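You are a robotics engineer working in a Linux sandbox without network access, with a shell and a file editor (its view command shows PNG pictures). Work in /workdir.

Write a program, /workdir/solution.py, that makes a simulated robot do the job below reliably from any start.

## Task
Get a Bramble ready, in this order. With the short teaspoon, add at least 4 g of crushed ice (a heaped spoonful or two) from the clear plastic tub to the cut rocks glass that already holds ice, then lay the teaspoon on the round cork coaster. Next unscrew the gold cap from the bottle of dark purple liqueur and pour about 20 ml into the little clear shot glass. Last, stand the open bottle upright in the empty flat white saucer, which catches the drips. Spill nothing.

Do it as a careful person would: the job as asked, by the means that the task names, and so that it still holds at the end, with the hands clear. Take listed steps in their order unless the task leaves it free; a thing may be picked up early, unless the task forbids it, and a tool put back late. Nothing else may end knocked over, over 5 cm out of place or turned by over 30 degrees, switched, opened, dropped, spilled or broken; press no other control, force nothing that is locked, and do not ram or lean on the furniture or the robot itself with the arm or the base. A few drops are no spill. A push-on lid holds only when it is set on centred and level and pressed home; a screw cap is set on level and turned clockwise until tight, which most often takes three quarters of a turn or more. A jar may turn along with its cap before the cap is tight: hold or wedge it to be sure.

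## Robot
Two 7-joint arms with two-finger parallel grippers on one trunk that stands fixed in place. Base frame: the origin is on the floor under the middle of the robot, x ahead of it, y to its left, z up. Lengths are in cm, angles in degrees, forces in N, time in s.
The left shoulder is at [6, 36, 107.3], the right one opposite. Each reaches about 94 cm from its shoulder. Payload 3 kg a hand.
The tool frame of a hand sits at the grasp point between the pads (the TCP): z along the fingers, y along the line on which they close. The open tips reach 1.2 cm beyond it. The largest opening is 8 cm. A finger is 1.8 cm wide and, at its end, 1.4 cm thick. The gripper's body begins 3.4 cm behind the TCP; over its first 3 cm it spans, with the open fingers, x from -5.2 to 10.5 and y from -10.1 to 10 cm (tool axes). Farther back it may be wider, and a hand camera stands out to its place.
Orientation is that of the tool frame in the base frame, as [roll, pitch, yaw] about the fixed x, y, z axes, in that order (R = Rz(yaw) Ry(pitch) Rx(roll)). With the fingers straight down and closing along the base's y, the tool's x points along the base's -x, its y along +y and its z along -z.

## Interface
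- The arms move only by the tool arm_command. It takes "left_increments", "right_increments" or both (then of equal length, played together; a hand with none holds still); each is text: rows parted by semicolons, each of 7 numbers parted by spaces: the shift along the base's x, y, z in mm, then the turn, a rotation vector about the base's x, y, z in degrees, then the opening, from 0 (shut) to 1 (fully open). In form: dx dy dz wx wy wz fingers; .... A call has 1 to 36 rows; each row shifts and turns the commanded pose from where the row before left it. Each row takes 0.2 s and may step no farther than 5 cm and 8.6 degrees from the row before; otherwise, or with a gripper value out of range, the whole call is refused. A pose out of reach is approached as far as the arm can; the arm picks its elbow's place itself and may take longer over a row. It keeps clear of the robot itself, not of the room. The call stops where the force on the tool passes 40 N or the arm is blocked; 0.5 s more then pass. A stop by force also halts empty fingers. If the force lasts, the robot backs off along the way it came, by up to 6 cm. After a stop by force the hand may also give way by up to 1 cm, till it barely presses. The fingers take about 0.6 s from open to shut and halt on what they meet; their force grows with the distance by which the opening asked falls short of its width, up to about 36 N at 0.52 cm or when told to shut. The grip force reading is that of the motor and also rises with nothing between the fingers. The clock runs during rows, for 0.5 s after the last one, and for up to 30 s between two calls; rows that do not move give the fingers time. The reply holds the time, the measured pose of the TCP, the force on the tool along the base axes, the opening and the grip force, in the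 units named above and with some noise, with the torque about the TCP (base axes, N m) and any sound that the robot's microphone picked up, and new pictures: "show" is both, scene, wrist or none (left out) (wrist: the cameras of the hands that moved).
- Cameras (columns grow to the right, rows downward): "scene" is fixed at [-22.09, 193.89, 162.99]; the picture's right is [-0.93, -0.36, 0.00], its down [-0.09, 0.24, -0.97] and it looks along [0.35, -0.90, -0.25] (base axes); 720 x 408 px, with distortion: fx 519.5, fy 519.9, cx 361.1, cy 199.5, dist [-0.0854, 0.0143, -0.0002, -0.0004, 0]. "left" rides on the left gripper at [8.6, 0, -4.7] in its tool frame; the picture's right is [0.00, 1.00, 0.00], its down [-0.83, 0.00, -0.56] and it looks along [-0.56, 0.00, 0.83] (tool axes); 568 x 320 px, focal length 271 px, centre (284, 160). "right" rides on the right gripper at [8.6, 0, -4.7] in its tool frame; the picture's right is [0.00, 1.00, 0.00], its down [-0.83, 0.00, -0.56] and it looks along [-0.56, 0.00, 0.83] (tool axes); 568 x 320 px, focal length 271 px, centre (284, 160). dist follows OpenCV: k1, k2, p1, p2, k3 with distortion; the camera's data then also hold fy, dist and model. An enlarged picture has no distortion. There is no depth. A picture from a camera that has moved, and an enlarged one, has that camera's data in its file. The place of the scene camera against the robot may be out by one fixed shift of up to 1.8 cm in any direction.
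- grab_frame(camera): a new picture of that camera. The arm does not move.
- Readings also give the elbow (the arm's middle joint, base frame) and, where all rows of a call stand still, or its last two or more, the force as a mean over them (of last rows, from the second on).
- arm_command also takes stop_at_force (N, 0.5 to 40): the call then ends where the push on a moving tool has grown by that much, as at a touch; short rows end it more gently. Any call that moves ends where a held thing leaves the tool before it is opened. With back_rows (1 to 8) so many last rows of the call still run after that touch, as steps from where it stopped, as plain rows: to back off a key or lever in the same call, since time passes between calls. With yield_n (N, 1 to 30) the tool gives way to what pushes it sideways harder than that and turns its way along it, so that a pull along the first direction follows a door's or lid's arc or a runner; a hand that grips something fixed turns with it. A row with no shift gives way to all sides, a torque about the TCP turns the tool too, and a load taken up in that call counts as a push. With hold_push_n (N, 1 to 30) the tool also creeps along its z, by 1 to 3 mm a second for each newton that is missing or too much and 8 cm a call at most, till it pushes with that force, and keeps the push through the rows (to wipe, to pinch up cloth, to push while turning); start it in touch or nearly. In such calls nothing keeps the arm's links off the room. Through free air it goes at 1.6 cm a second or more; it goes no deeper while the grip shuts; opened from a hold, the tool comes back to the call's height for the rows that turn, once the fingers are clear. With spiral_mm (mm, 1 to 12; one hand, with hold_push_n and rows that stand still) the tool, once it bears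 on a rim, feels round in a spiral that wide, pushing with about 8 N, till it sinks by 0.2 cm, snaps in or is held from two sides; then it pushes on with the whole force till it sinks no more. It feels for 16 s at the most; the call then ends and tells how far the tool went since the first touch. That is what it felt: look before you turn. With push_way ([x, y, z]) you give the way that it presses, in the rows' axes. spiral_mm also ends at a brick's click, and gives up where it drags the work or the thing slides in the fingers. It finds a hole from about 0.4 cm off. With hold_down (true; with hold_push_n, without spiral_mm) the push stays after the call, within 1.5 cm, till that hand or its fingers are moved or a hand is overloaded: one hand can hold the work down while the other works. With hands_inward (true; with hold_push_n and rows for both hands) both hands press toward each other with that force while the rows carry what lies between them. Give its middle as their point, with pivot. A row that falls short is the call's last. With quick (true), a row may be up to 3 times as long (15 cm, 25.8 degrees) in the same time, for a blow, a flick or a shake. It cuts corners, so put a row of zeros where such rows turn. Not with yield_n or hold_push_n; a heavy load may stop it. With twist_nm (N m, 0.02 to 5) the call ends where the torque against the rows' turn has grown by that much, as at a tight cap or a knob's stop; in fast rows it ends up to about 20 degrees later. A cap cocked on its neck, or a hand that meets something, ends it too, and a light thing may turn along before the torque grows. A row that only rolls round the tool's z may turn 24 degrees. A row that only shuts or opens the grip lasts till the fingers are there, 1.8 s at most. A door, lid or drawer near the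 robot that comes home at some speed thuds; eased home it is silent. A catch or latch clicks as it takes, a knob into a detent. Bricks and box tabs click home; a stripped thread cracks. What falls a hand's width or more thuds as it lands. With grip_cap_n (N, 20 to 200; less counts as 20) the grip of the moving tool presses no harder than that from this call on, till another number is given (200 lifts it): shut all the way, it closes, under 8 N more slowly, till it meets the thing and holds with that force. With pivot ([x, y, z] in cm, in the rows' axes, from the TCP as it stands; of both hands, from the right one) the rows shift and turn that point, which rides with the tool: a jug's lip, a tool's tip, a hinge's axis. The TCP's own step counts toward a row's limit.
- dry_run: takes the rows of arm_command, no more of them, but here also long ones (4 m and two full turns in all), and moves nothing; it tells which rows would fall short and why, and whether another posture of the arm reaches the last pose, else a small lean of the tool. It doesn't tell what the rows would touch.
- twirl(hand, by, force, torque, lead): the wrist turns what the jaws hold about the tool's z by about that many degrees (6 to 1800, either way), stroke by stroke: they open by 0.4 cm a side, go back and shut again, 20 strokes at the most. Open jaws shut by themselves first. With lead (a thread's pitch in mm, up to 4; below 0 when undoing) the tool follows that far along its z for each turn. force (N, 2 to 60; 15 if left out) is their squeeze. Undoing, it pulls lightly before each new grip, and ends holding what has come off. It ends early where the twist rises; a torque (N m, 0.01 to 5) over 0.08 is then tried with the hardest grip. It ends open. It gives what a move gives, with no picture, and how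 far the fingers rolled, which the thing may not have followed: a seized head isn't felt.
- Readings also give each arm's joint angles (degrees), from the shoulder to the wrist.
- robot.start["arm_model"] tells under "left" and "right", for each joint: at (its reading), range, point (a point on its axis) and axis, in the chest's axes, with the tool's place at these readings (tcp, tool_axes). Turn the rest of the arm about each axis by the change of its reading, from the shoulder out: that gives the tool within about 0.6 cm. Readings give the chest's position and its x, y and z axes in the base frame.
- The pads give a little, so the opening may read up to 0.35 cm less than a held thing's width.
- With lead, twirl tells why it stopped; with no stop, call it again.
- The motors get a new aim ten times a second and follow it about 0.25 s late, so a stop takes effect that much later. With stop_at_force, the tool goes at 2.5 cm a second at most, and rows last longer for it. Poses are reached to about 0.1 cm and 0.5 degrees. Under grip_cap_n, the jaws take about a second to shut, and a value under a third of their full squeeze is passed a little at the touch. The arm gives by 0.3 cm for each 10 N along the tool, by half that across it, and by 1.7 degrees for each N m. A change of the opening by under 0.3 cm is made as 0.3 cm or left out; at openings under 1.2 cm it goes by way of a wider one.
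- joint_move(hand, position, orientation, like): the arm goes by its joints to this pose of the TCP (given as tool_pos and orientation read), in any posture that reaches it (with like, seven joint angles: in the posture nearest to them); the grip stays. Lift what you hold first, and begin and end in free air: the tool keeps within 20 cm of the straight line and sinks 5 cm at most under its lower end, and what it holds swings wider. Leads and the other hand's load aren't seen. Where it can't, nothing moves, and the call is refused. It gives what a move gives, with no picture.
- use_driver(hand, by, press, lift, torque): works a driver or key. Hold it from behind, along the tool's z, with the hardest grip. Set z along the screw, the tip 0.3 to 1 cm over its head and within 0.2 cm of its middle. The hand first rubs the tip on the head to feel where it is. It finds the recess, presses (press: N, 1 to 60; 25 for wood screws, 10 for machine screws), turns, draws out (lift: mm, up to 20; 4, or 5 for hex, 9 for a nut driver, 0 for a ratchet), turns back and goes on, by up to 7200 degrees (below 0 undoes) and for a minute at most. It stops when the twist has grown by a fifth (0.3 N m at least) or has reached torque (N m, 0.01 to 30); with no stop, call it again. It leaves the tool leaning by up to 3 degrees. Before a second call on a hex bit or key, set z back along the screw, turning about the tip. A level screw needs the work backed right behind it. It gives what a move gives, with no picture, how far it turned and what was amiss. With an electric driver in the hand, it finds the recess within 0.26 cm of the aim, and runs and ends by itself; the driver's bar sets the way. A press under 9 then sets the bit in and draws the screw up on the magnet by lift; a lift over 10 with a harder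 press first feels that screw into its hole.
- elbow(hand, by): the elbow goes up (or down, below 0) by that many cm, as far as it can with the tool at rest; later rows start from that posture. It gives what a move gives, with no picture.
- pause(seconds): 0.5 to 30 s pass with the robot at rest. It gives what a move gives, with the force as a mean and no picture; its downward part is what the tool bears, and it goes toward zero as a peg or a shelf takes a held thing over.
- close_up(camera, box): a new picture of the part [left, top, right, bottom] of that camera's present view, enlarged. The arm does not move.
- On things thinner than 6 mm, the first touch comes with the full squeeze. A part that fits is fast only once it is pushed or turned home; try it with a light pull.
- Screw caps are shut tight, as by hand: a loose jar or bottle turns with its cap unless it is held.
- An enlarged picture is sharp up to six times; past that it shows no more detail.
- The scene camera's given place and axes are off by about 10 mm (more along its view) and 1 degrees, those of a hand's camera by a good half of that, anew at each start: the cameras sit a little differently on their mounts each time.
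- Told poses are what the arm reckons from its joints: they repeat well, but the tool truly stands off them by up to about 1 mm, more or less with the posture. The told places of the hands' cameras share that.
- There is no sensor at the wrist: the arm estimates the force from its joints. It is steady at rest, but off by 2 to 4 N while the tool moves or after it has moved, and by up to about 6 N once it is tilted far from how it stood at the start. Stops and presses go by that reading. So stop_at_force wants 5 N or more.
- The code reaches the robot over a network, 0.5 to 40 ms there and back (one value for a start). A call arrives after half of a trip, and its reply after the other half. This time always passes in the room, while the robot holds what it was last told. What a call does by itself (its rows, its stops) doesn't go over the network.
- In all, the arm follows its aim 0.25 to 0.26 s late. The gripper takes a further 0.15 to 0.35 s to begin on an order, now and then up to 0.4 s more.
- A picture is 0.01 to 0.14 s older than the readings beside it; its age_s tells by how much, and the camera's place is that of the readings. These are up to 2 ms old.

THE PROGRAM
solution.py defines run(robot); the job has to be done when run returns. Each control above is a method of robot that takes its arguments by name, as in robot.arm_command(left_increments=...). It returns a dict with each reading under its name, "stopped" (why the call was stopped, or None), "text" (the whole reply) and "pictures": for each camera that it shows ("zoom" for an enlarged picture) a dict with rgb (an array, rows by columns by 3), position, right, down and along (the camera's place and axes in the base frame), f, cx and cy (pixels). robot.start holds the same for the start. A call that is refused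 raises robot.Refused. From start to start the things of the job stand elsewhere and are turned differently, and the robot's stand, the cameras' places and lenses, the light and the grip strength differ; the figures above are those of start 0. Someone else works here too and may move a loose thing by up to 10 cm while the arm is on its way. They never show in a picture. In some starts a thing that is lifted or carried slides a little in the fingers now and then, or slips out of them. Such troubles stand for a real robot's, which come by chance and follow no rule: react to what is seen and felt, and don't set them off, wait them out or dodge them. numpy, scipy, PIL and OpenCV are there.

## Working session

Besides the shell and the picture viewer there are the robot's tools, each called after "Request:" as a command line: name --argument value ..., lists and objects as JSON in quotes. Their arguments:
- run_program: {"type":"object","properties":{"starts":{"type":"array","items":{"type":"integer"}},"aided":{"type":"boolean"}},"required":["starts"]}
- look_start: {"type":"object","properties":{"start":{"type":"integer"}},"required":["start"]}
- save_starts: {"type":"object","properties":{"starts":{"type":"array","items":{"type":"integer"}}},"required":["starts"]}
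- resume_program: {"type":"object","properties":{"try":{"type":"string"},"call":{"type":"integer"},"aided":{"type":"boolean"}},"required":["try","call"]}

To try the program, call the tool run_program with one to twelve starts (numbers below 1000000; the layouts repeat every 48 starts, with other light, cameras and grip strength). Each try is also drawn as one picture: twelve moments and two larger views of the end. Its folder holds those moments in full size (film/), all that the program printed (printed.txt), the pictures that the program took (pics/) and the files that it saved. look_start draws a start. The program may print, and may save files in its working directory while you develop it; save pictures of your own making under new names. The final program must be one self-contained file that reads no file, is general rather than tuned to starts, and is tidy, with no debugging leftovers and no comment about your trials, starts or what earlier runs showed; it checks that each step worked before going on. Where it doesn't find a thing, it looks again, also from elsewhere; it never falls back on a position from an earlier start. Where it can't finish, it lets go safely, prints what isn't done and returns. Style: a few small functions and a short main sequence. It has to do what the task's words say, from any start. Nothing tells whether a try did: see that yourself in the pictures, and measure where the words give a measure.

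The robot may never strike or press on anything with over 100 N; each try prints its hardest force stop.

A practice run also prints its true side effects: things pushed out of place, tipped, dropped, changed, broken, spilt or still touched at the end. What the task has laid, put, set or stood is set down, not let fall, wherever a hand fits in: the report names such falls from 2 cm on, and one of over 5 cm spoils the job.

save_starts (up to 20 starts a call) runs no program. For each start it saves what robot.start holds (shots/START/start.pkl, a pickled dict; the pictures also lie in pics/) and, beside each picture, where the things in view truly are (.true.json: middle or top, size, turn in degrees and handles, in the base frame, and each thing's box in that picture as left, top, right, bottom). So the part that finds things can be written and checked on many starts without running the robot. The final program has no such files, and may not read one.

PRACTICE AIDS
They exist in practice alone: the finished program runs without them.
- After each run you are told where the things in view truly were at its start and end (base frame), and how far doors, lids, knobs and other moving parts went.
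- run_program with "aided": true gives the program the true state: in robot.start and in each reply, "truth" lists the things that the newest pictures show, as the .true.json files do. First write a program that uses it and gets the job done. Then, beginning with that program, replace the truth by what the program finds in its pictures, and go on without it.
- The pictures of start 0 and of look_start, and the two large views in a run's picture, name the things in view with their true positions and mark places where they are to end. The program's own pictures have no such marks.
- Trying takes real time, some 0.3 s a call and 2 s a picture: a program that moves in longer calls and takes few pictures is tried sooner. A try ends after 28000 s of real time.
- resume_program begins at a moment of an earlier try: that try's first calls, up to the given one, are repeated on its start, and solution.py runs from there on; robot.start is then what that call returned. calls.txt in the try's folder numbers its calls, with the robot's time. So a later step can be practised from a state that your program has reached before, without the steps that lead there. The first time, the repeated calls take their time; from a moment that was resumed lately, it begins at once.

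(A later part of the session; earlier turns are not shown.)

View /workdir/v/a.png

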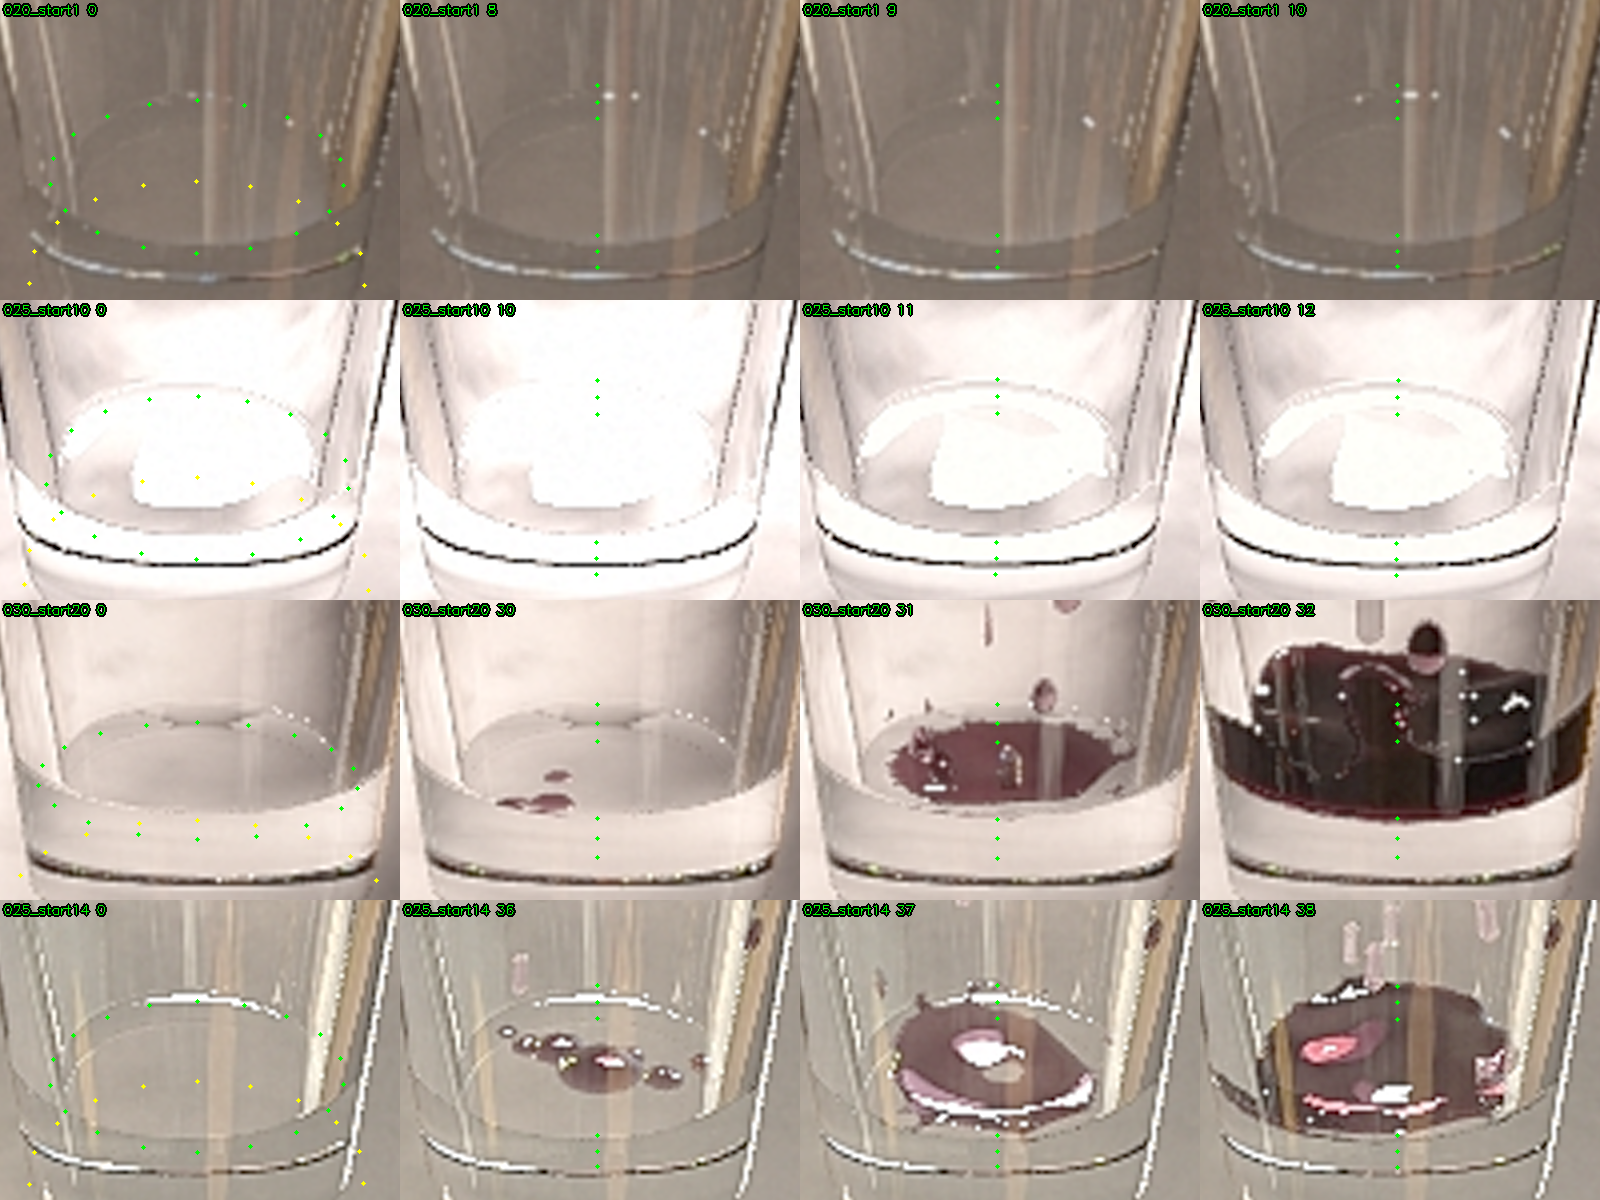

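```bash
cd /workdir; ls; wc -l dev/p*.py; cat dev/p2c_looks.py
```

```text
build.sh
build_aided.sh
dev
dev_bak1
dev_bak2
dev_bak3
dev_bak4
ed.py
last.sh
lay.py
lay2.py
lv.py
mockall.sh
mont.py
pics
runs
sh.py
shots
solution.py
start0
t1.py
t10.py
t11.py
t12.py
t13.py
t14.py
t15.py
t16.py
t17.py
t18.py
t19.py
t2.py
t20.py
t21.py
t22.py
t23.py
t24.py
t25.py
t26.py
t27.py
t28.py
t29.py
t3.py
t30.py
t31.py
t32.py
t33.py
t34.py
t35.py
t36.py
t37.py
t38.py
t39.py
t4.py
t40.py
t41.py
t42.py
t43.py
t44.py
t45.py
t46.py
t47.py
t48.py
t49.py
t5.py
t50.py
t51.py
t52.py
t53.py
t54.py
t55.py
t56.py
t57.py
t58.py
t59.py
t6.py
t60.py
t61.py
t62.py
t63.py
t64.py
t65.py
t66.py
t67.py
t68.py
t69.py
t7.py
t70.py
t71.py
t72.py
t73.py
t74.py
t75.py
t76.py
t77.py
t8.py
t9.py
v
  438 dev/p1_motion.py
   74 dev/p2_camera.py
  209 dev/p2b_vision.py
  141 dev/p2c_looks.py
  554 dev/p3_job.py
 1416 total


# ---------------------------------------------------------------- finding things

UNSEEN = ("unseen", (0, 0, 0), (300, 300, 0, SHAPES["bottle"][3]))


def overview(arm, point, heading):
    """A picture of the counter about the point, from well above and along about this heading."""
    views = list(product((44, 54, 66), (0, -15, 15, -35, 35), (62, 50, 40)))
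    arm.reach([[view_pose(point, distance, heading + turn, down)] for distance, turn, down in views],
              [distance / 25 + abs(turn) / 30 - down / 30 for distance, turn, down in views])
    return snapshot(arm)


def find_counter(bar):
    """Find the tub, and the counter's front edge before it; returns the pictures that show them."""
    pictures = [snapshot(arm) for arm in bar.arms]
    for heading, arm in product((0, -35, 35, None), bar.arms):
        tub, score = locate(pictures, "tub", (62, 0, 0), (30, 66), step=1.2)
        if score > FAINTLY:
            inward = min(tub[2] - 90, tub[2] + 90, key=lambda way: swing(way, bearing(tub)))
            bar.edge, _ = locate(pictures, "counter", (*(over(tub) - 23 * toward(inward))[:2], inward), (7, 0), turn=25, step=0.8)
            bar.places["tub"] = tub
            return pictures
        if heading is None:
            raise Setback("the tub is not to be found")
        pictures = [pictures[-1], overview(arm, over(arm.shoulder / 2 + 62 * toward(heading)), heading)]


def survey(bar):
    """Look the counter over with both cameras, and note where everything stands."""
    bar.places, bar.clutter = {}, [UNSEEN]
    pictures = find_counter(bar)
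    bar.fence(-200, 200)
    bar.clutter.append(UNSEEN)
    for arm, views in zip(bar.arms, (((20, -70), (8, 0), (5, 70)), ((35, 70), (50, 0), (66, -60)))):
        for along, turn in views:
            with suppress(Setback):
                pictures.append(overview(arm, bar.spot(along, 14), bar.edge[2] + turn))
        arm.park()

    def search(name):
        return locate(pictures, name, (*bar.spot(25, 17)[:2], bar.edge[2]), (17, 60), step=0.9)

    landmarks = [(name, search(name)[0], 0) for name in ("coaster", "saucer", "shot glass")]
    calibrate(bar, pictures, landmarks + [("tub", bar.places["tub"], 0), ("cap", search("bottle")[0], 20.6)])
    bar.edge, _ = locate(pictures, "counter", bar.edge, (3, 0), turn=5)
    found = {name: search(name) for name in ("rocks glass", "coaster", "bottle", "shot glass", "saucer")}
    found["tub"] = locate(pictures, "tub", bar.places["tub"], (3, 3), turn=10)
    bar.places = {name: place for name, (place, _) in found.items()}
    bar.places["teaspoon"] = (*bar.spot(3, 7)[:2], 0)
    alongs = [bar.along_and_depth(place)[0] for place in bar.places.values()]
    board, score = locate(pictures, "lemon board", (*bar.spot(max(alongs) + 30, 13)[:2], bar.edge[2]), (6, 24), turn=5)
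    bar.fence(min(alongs) - 25, bar.along_and_depth(board)[0] - 1 if score > CLEARLY else max(alongs) + 9)
    for name in [name for name, (_, score) in found.items() if score < CLEARLY] + ["teaspoon"]:
        find(bar, name)


def sight(picture, name, around=None):
    """Look for a thing about a place, or its last one, and note where it is; returns whether it was seen."""
    places, least = picture.arm.bar.places, {"teaspoon": 0.35, "tub": CLEARLY}.get(name, FAINTLY)
    around = around or places[name]
    place, score = locate([picture], name, around, (2, 1.5), turn=8)
    if score < 0.62:
        rival, rival_score = locate([picture], name, around, (12, 12), turn=180 if name == "teaspoon" else 25, share=0.9)
        if rival_score > max(least + 0.07, score + 0.04 + 0.015 * apart(rival, around)):
            place, score = rival, rival_score
    if score > least:
        places[name] = place
    return score > least or score > least - 0.11 and apart(place, places[name]) < 0.6


def find(bar, name, arm=None, looks=8):
    """The place of a thing: as this arm sees it, else from nearby, else from a sweep along the counter."""
    if arm and sight(snapshot(arm), name):
        return bar.places[name]
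    last, heading = bar.places[name], None
    sweep = [(*bar.spot(bar.along_and_depth(last)[0] + shift, 14)[:2], last[2]) for shift in (0, -20, 20, -40, 40)]
    for guess, distances in [(last, (28, 38, 52, 66, 85)), *product([last, last, *sweep], [(42, 60, 85)])][:looks]:
        point = over(guess, SHAPES[name][3] / 2)
        for arm in sorted((arm for arm in bar.arms if not arm.held), key=lambda arm: apart(arm.shoulder, point)):
            with suppress(Setback):
                heading = look_at(arm, point, name, distances, avoid=heading)
                if sight(snapshot(arm), name, guess):
                    return bar.places[name]
                break
    raise Setback(f"the {name} is not to be found")


# ---------------------------------------------------------------- measuring

BOWL = np.array([4.65, 0.0, 1.2])
WALL_HEIGHTS = np.arange(0.4, 5.4, 0.04)


def ice_sites(arm):
    """Points on the ice in the tub's own axes, with their heights from two pictures taken side by side."""
    look_at(arm, over(arm.bar.places["tub"], 4), "tub", distances=(26, 32), downs=(80, 70))
    tub = find(arm.bar, "tub", arm)
    pictures, (position, axes) = [close_up(arm, over(tub, 5), 11)], arm.pose
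    arm.follow([(position + 5 * axes[:, 1], axes)])
    pictures.append(close_up(arm, over(tub, 5), 11))
    if None in pictures:
        raise Setback("the tub is out of view")
    heights, likeness = np.arange(1, 8, 0.2), []
    for height in heights:
        plane = grid(over(tub, height), toward(tub[2]), toward(tub[2] + 90), (8, 5.5), 0.1)
        a, b = (np.nan_to_num(picture.sample(plane).mean(2)) for picture in pictures)
        a, b = (image - cv2.GaussianBlur(image, (0, 0), 4) for image in (a, b))
        ab, aa, bb = cv2.split(cv2.GaussianBlur(np.dstack([a * b, a * a, b * b]), (0, 0), 7))
        likeness.append(ab / np.sqrt(aa * bb + 1))
    relief = heights[np.argmax(likeness, 0)]
    return [np.array([x, y, np.median(relief[70 + 10 * x:91 + 10 * x, 47 + 10 * y:64 + 10 * y])])
            for x, y in product((-4, -3, -2, 0, 2, 3, 4), (-2, 0, 2))]


def spoonfuls(arm):
    """How much the teaspoon's bowl glitters; a heap of ice adds about 1."""
    picture, (position, axes) = snapshot(arm), arm.load_pose
    return np.nanmean(picture.sample(grid(position + axes @ BOWL, *axes.T[:2], (1.4, 0.8), 0.1), sparkle(picture.rgb, 0))) / 0.45


def wall_brightness(picture, glass):
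    """The log brightness of the shot glass's near wall, in rows from the bottom up."""
    around = ring(1, 0, 80, 80) @ spin(UP, bearing(picture.camera()[0] - over(glass))).T
    wall = np.array([over(glass, height) + (1.95 + 0.108 * height) * around for height in WALL_HEIGHTS])
    return np.log(picture.sample(wall).mean(2) + 10) - np.log(np.median(picture.rgb) + 10)


def dark_depth(darkening):
    """The height of the band in which the wall has grown dark nearly all the way round."""
    total = np.cumsum(np.clip(darkening, 0, 0.44) - 0.22, 0)
    gain = total - np.minimum.accumulate(total)
    top, dark = gain.argmax(0), gain.max(0) > 0.9
    bottom = np.where(np.arange(len(total))[:, None] <= top, total, np.inf).argmin(0)
    return np.percentile((WALL_HEIGHTS[top] - WALL_HEIGHTS[bottom])[dark], 12) if dark.mean() > 0.5 else 0.0


def millilitres(depth):
    return np.pi * depth * (1.6 + 0.065 * depth) ** 2
```

```bash
cd /workdir; cat lv.py; cat t76.py; cat t77.py; cat sh.py; cat dev/spy.py
```

```text
from sh import *
import pickle
LEVELS=np.arange(0.6,5.2,0.04)
def rad(h): return 1.42+0.13*h
def logim(P): return np.log(cv2.GaussianBlur(P.rgb.mean(2,dtype=np.float32),(0,0),1)+10)-np.float32(np.log(np.median(P.rgb)+10))
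def rings(P,g,R=rad):
    around=ring(1,0,72)[:-1]@spin(UP,bearing(P.camera()[0]-over(g))).T
    return np.array([over(g,h)+R(h)*around for h in LEVELS])
def level(P,ref,g,n=4,sat=.3):
    pts=rings(P,g); D=P.sample(pts,ref-logim(P)); ang=np.abs(np.linspace(-180,180,73)[:-1])
    step=np.clip(np.nan_to_num(np.roll(D,n,0)-np.roll(D,-n,0)),-sat,sat)[n:-n]/sat
    near,far=ang<60,ang>120
    bot=-step[:,near].mean(1); top=step[:,near|far].mean(1)
    return bot,top,step
def pick(bot,top,n=4):
    def peak(v):
        v=cv2.GaussianBlur(v.astype(np.float32)[:,None],(0,0),2)[:,0]; return v.argmax(),v.max()
    b,sb=peak(np.where(LEVELS[n:-n]<2.4,bot,-1)); t,st=peak(np.where(np.arange(len(top))>b,top,-1))
    return LEVELS[n+b],LEVELS[n+t],sb,st
if __name__=='__main__':
    D=pickle.load(open('v/pours.pkl','rb')); ims=[]
    for run,(g0,g) in D.items():
        S,_=load(run); T=[s for s in S if s['tag']=='trickle']
        if len(T)>200: continue
        ref=logim(T[0]['P']); P=T[-1]['P']; b,t,sb,st=pick(*level(P,ref,g)[:2])
        im=P.rgb.copy(); k=2; im=cv2.resize(im,None,fx=k,fy=k,interpolation=cv2.INTER_CUBIC)
        A=spin(UP,bearing(P.camera()[0]-over(g)))
        for h,r in((b,ring(rad(b),0,8,80)),(t,ring(rad(t),0,18))):
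            for x,y in P.pixels(over(g,h)+r@A.T): cv2.circle(im,(int((x+.5)*k),int((y+.5)*k)),2,(0,255,0),-1)
        x,y=(P.pixels(over(g,3))*k).astype(int); im=np.pad(im,((200,200),(200,200),(0,0)))[y+200-150:y+200+150,x+200-105:x+200+105][::-1,::-1]
        old=millilitres(dark_depth(wall_brightness(T[0]['P'],g0)-wall_brightness(P,g0)))
        im=lab(im,f'{run[1:3]}/{run[9:]} {old:.0f}>{millilitres(t-b):.0f} b{b:.2f}'); cv2.putText(im,f'{sb:.2f} {st:.2f}',(3,292),0,.45,(0,255,255),1); ims.append(im)
    mont(ims,9,'v/a.png')
"""cache the pour pictures"""
from sh import *
import os,pickle
D={}
for d in sorted(glob.glob('runs/0*/shots.pkl')):
    run=d.split('/')[1]
    try: S,_=load(run)
    except Exception as e: print(run,e); continue
    T=[s for s in S if s['tag']=='trickle']
    if len(T)<5: continue
    g=T[0]['places']['shot glass']; T[0]['P'].arm.camera_error=T[0]['error']
    g2,sc=locate([T[0]['P']],'shot glass',g,(.6,.6)); eye=T[0]['P'].camera()[0]; v=eye-over(g,3)
    print(run,len(T),T[0]['P'].rgb.shape[:2],'d %.0f down %.0f'%(np.linalg.norm(v),np.degrees(np.arcsin(v[2]/np.linalg.norm(v)))),'%.2f %.2f'%(apart(g,g2),sc),end=' | ')
    D[run]=(g,g2)
pickle.dump(D,open('v/pours.pkl','wb'))
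from lv import *
D=pickle.load(open('v/pours.pkl','rb')); ims=[]
for run in ('020_start1','025_start10','030_start20','025_start14'):
    g=D[run][1]; S,_=load(run); T=[s for s in S if s['tag']=='trickle']; ref=logim(T[0]['P'])
    first=next(i for i,s in enumerate(T) if pick(*level(s['P'],ref,g)[:2])[2]>.4)
    for i in (0,first-1,first,first+1):
        P=T[i]['P']; k=4; im=cv2.resize(P.rgb,None,fx=k,fy=k,interpolation=cv2.INTER_CUBIC); A=spin(UP,bearing(P.camera()[0]-over(g)))
        if i==0:
            for h,r,c in((1.2,1.6,(0,255,0)),(0,1.85,(255,255,0))):
                for x,y in P.pixels(over(g,h)+ring(r,0,18)@A.T): cv2.circle(im,(int((x+.5)*k),int((y+.5)*k)),2,c,-1)
        else:
            for h in(1.0,1.2,1.4):
                for sgn in(1,-1): x,y=P.pixels(over(g,h)+A@[sgn*rad(h),0,0]); cv2.circle(im,(int((x+.5)*k),int((y+.5)*k)),2,(0,255,0),-1)
        x,y=(P.pixels(over(g,1.5))*k).astype(int); im=np.pad(im,((300,300),(300,300),(0,0)))[y+300-150:y+300+150,x+300-200:x+300+200][::-1,::-1]
        ims.append(lab(np.uint8(255*(im/255)**.7),f'{run} {i}'))
mont(ims,4,'v/a.png')
"""python3 sh.py run out cols [tag|indices] [crop]"""
import sys; sys.path.insert(0,'/workdir/dev')
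from data import *; from mont import mont
G=lib('p1_motion','p2_camera','p2b_vision','p2c_looks'); globals().update(G); np.set_printoptions(precision=2,suppress=True,linewidth=200)
def load(run):
    S,arms=shots(f'/workdir/runs/{run}',G)
    for s in S: arms[s['hand']].camera_error=s['error']
    return S,arms
def tp(s,n):
    t=s['truth'][n]; return (t['centre'][0],t['centre'][1],t['yaw'] if n in ("tub","teaspoon") else 0)
def lab(im,t):
    im=np.ascontiguousarray(im[:,:,::-1]); cv2.putText(im,t,(3,14),0,.45,(0,0,0),3); cv2.putText(im,t,(3,14),0,.45,(0,255,0),1); return im
def bowlcrop(s,r=50,k=2,marks=True):
    p,R=s['pose']; pos,ax=p+R@s['hold'][0],R@s['hold'][1]; P=s['P']; x,y=P.pixels(pos+ax@BOWL).astype(int)
    im=cv2.resize(P.rgb,None,fx=k,fy=k,interpolation=cv2.INTER_CUBIC)
    if marks:
        for u,v in P.pixels(pos+np.array(bowl(2.25,1.4,14))@ax.T): cv2.circle(im,(int((u+.5)*k),int((v+.5)*k)),1,(255,0,0),-1)
    return im[max(0,(y-r)*k):(y+r+25)*k,(x-r)*k:(x+r)*k]
if __name__=='__main__':
    S,_=load(sys.argv[1]); sel=sys.argv[4:]
    idx=[i for i,s in enumerate(S) if str(i) in sel or s['tag'] in sel]
    mont([lab(S[i]['P'].rgb,f"{i} {S[i]['tag']} {S[i]['time']}") for i in idx],int(sys.argv[3]),sys.argv[2])


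import json as _json, pickle as _pickle
NAMES={'teaspoon':'teaspoon','ice tub':'tub','cut rocks glass':'rocks glass','spare coaster':'coaster','blackberry liqueur bottle':'bottle','shot glass':'shot glass','lemon slice dish':'saucer','lid':'cap'}
TRUTH={}; SEEN=set(); SHOTS=[]; BAR=[]; LOG=open('log.txt','w'); CALLS=[0]
def log(*a): print(*a,file=LOG,flush=True)
def say(*a): print(*a); log(*a)
class Spy:
    def __init__(s,robot):
        s.robot=robot; s.start=robot.start; s.Refused=robot.Refused; s.last=robot.start; s.note(robot.start)
    def note(s,r):
        SEEN.clear()
        for t in r.get('truth',[]):
            n=NAMES.get(t['name'])
            if n:
                old=TRUTH.get(n); SEEN.add(n)
                if old and not old.get('held') and not any(a.held==n for a in BAR[0].arms) and apart(old['centre'],t['centre'])>.8 and n!='cap':
                    say('  ** MOVED',n,np.array(old['centre']),'->',np.array(t['centre']),'yaw',old['yaw'],t['yaw'],'tilt',t['tilt'],'t',old['t'],s.last.get('time'))
                TRUTH[n]=dict(t,t=s.last.get('time'))
        for a in BAR[0].arms if BAR else ():
            if a.held in TRUTH: TRUTH[a.held]['held']=True
    def __getattr__(s,name):
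        def call(**k):
            r=getattr(s.robot,name)(**k); CALLS[0]+=1
            if 'time' in r: s.last=r
            s.note(r)
            if r.get('stopped'): (log if 'as much as was asked' in r['stopped'] or name=='twirl' else say)('  stop:',name,r['stopped'][:160],'t',r['time'],[f.name for f in _tb.extract_stack()][-6:-3])
            for key in r:
                if 'sound' in key or 'heard' in key: say('  SOUND',r[key],r.get('time'))
            if name in('grab_frame','close_up'):
                pic=list(r['pictures'].values())[0]; a=[a for a in BAR[0].arms if a.name==k['camera']][0]
                who=[f.name for f in _tb.extract_stack()][-8:-2]
                SHOTS.append(dict(pic={**pic,'rgb':cv2.imencode('.png',pic['rgb'])[1]},kind=name,hand=a.name,pose=a.pose,q=a.read('joint angles'),width=float(a.read('width')),held=a.held,hold=a.hold,other=(a.other.pose,a.other.held,a.other.hold),tag=who[-2] if who[-1] in('snapshot','close_up') else who[-1],who=who,truth={n:dict(t) for n,t in TRUTH.items()},seen=set(SEEN),places=dict(BAR[0].places),edge=BAR[0].edge,time=s.last['time'],error=a.camera_error.copy(),call=CALLS[0]))
            return r
        return call
def true_place(n):
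    t=TRUTH[n]; return (t['centre'][0],t['centre'][1],t['yaw'] if n in('tub','teaspoon') else 0)
def miss(n,p):
    if n not in TRUTH: return 0,0
    t=true_place(n); return apart(t,p),(swing(t[2],p[2]) if n=='teaspoon' else min(swing(t[2],p[2]),swing(t[2]+180,p[2])) if n=='tub' else 0)
_locate=locate; SC=[]
def locate(P,name,*a,**k):
    r=_locate(P,name,*a,**k); SC.append(r[1]); return r
_sight=sight
def sight(picture,name,around=None):
    SC.clear(); r=_sight(picture,name,around); d,y=miss(name,BAR[0].places[name])
    (say if not r or d>.8 or y>6 else log)('  sight',name,picture.arm.name,r,'miss %.1f/%.0f'%(d,y),['%.2f'%s for s in SC],'shot',len(SHOTS)-1,'t',BAR[0].reading['time']); return r
_refit=refit
def refit(holder,picture,name,*a):
    def off():
        t=TRUTH[holder.held]; p,A=holder.load_pose; return A.T@(np.array(t['centre'])-p-A@[0,0,SHAPES[holder.held][3]/2]),t['tilt']-np.degrees(np.arccos(min(1,A[2,2])))
    h=holder.hold
    if holder.held not in SEEN: sc=_refit(holder,picture,name,*a); r=h is not holder.hold; (log if r else say)('  refit',name,r,'%.2f'%sc); return sc
    o=off(); sc=_refit(holder,picture,name,*a); r=h is not holder.hold; n=off()
    (say if not r or abs(n[1])>7 or np.linalg.norm(n[0])>.7 or np.linalg.norm(o[0])>.9 else log)('  refit',name,r,'off %s %.0f -> %s %.0f'%(*o,*n),'w',holder.read('width'),'shot',len(SHOTS)-1,'%.2f'%sc); return sc
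_spoonfuls=spoonfuls; NOTES=[]
def spoonfuls(arm):
    r=_spoonfuls(arm); NOTES.append('%.2f'%r); return r
_dark=dark_depth
def dark_depth(d):
    r=_dark(d); w=(d>.35).mean(); A=[a for a in BAR[0].arms if a.held=='bottle'][0].load_pose[1]
    if w>.003 and (r>0 or not NOTES or NOTES[-1][-2:]!=':0'): NOTES.append('%.1f:%.0f'%(np.degrees(np.arccos(A[2,2])),millilitres(r)))
    return r
_sites=ice_sites
def ice_sites(arm):
    r=_sites(arm); NOTES.append('ice %.1f-%.1f'%(min(s[2] for s in r),max(s[2] for s in r))); log(np.array(r)[:,2]); return r
_shifted=shifted
def shifted(P,name,*a):
    r=_shifted(P,name,*a)
    if name=='cap' and 'cap' in TRUTH: NOTES.append('cap %s %.2f'%(r[0]+UP-TRUTH['cap']['centre'],r[1]))
    return r
_persist=persist
def persist(bar,step):
    t=bar.reading['time']; c=_time.process_time(); log('==',step.__name__,t,'call',CALLS[0]); r=_persist(bar,step)
    if step is survey: NOTES.append(' '.join('%s %.1f'%(n[:3],miss(n,p)[0]) for n,p in bar.places.items())+' board %.0f'%(bar.along_and_depth(bar.clutter[5][1])[0]-200 if len(bar.clutter)>5 else 0))
    (say if NOTES or not r else log)('=',step.__name__,'%.0f-%.0f'%(t,bar.reading['time']),'cpu %.0f'%(_time.process_time()-c),*NOTES); NOTES.clear(); return r
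_Bar=Bar
def Bar(robot):
    BAR.append(_Bar(robot)); return BAR[0]
_run=run
def run(robot):
    VERBOSE[0]=False; t0=_time.time()
    try: _run(Spy(robot)); say('end %.0f real %.0f'%(BAR[0].reading['time'],_time.time()-t0))
    except Exception as e: print('FAILED',repr(e),[f'{f.name}:{f.lineno}' for f in _tb.extract_tb(e.__traceback__)])
    _pickle.dump(SHOTS,open('shots.pkl','wb'))
```

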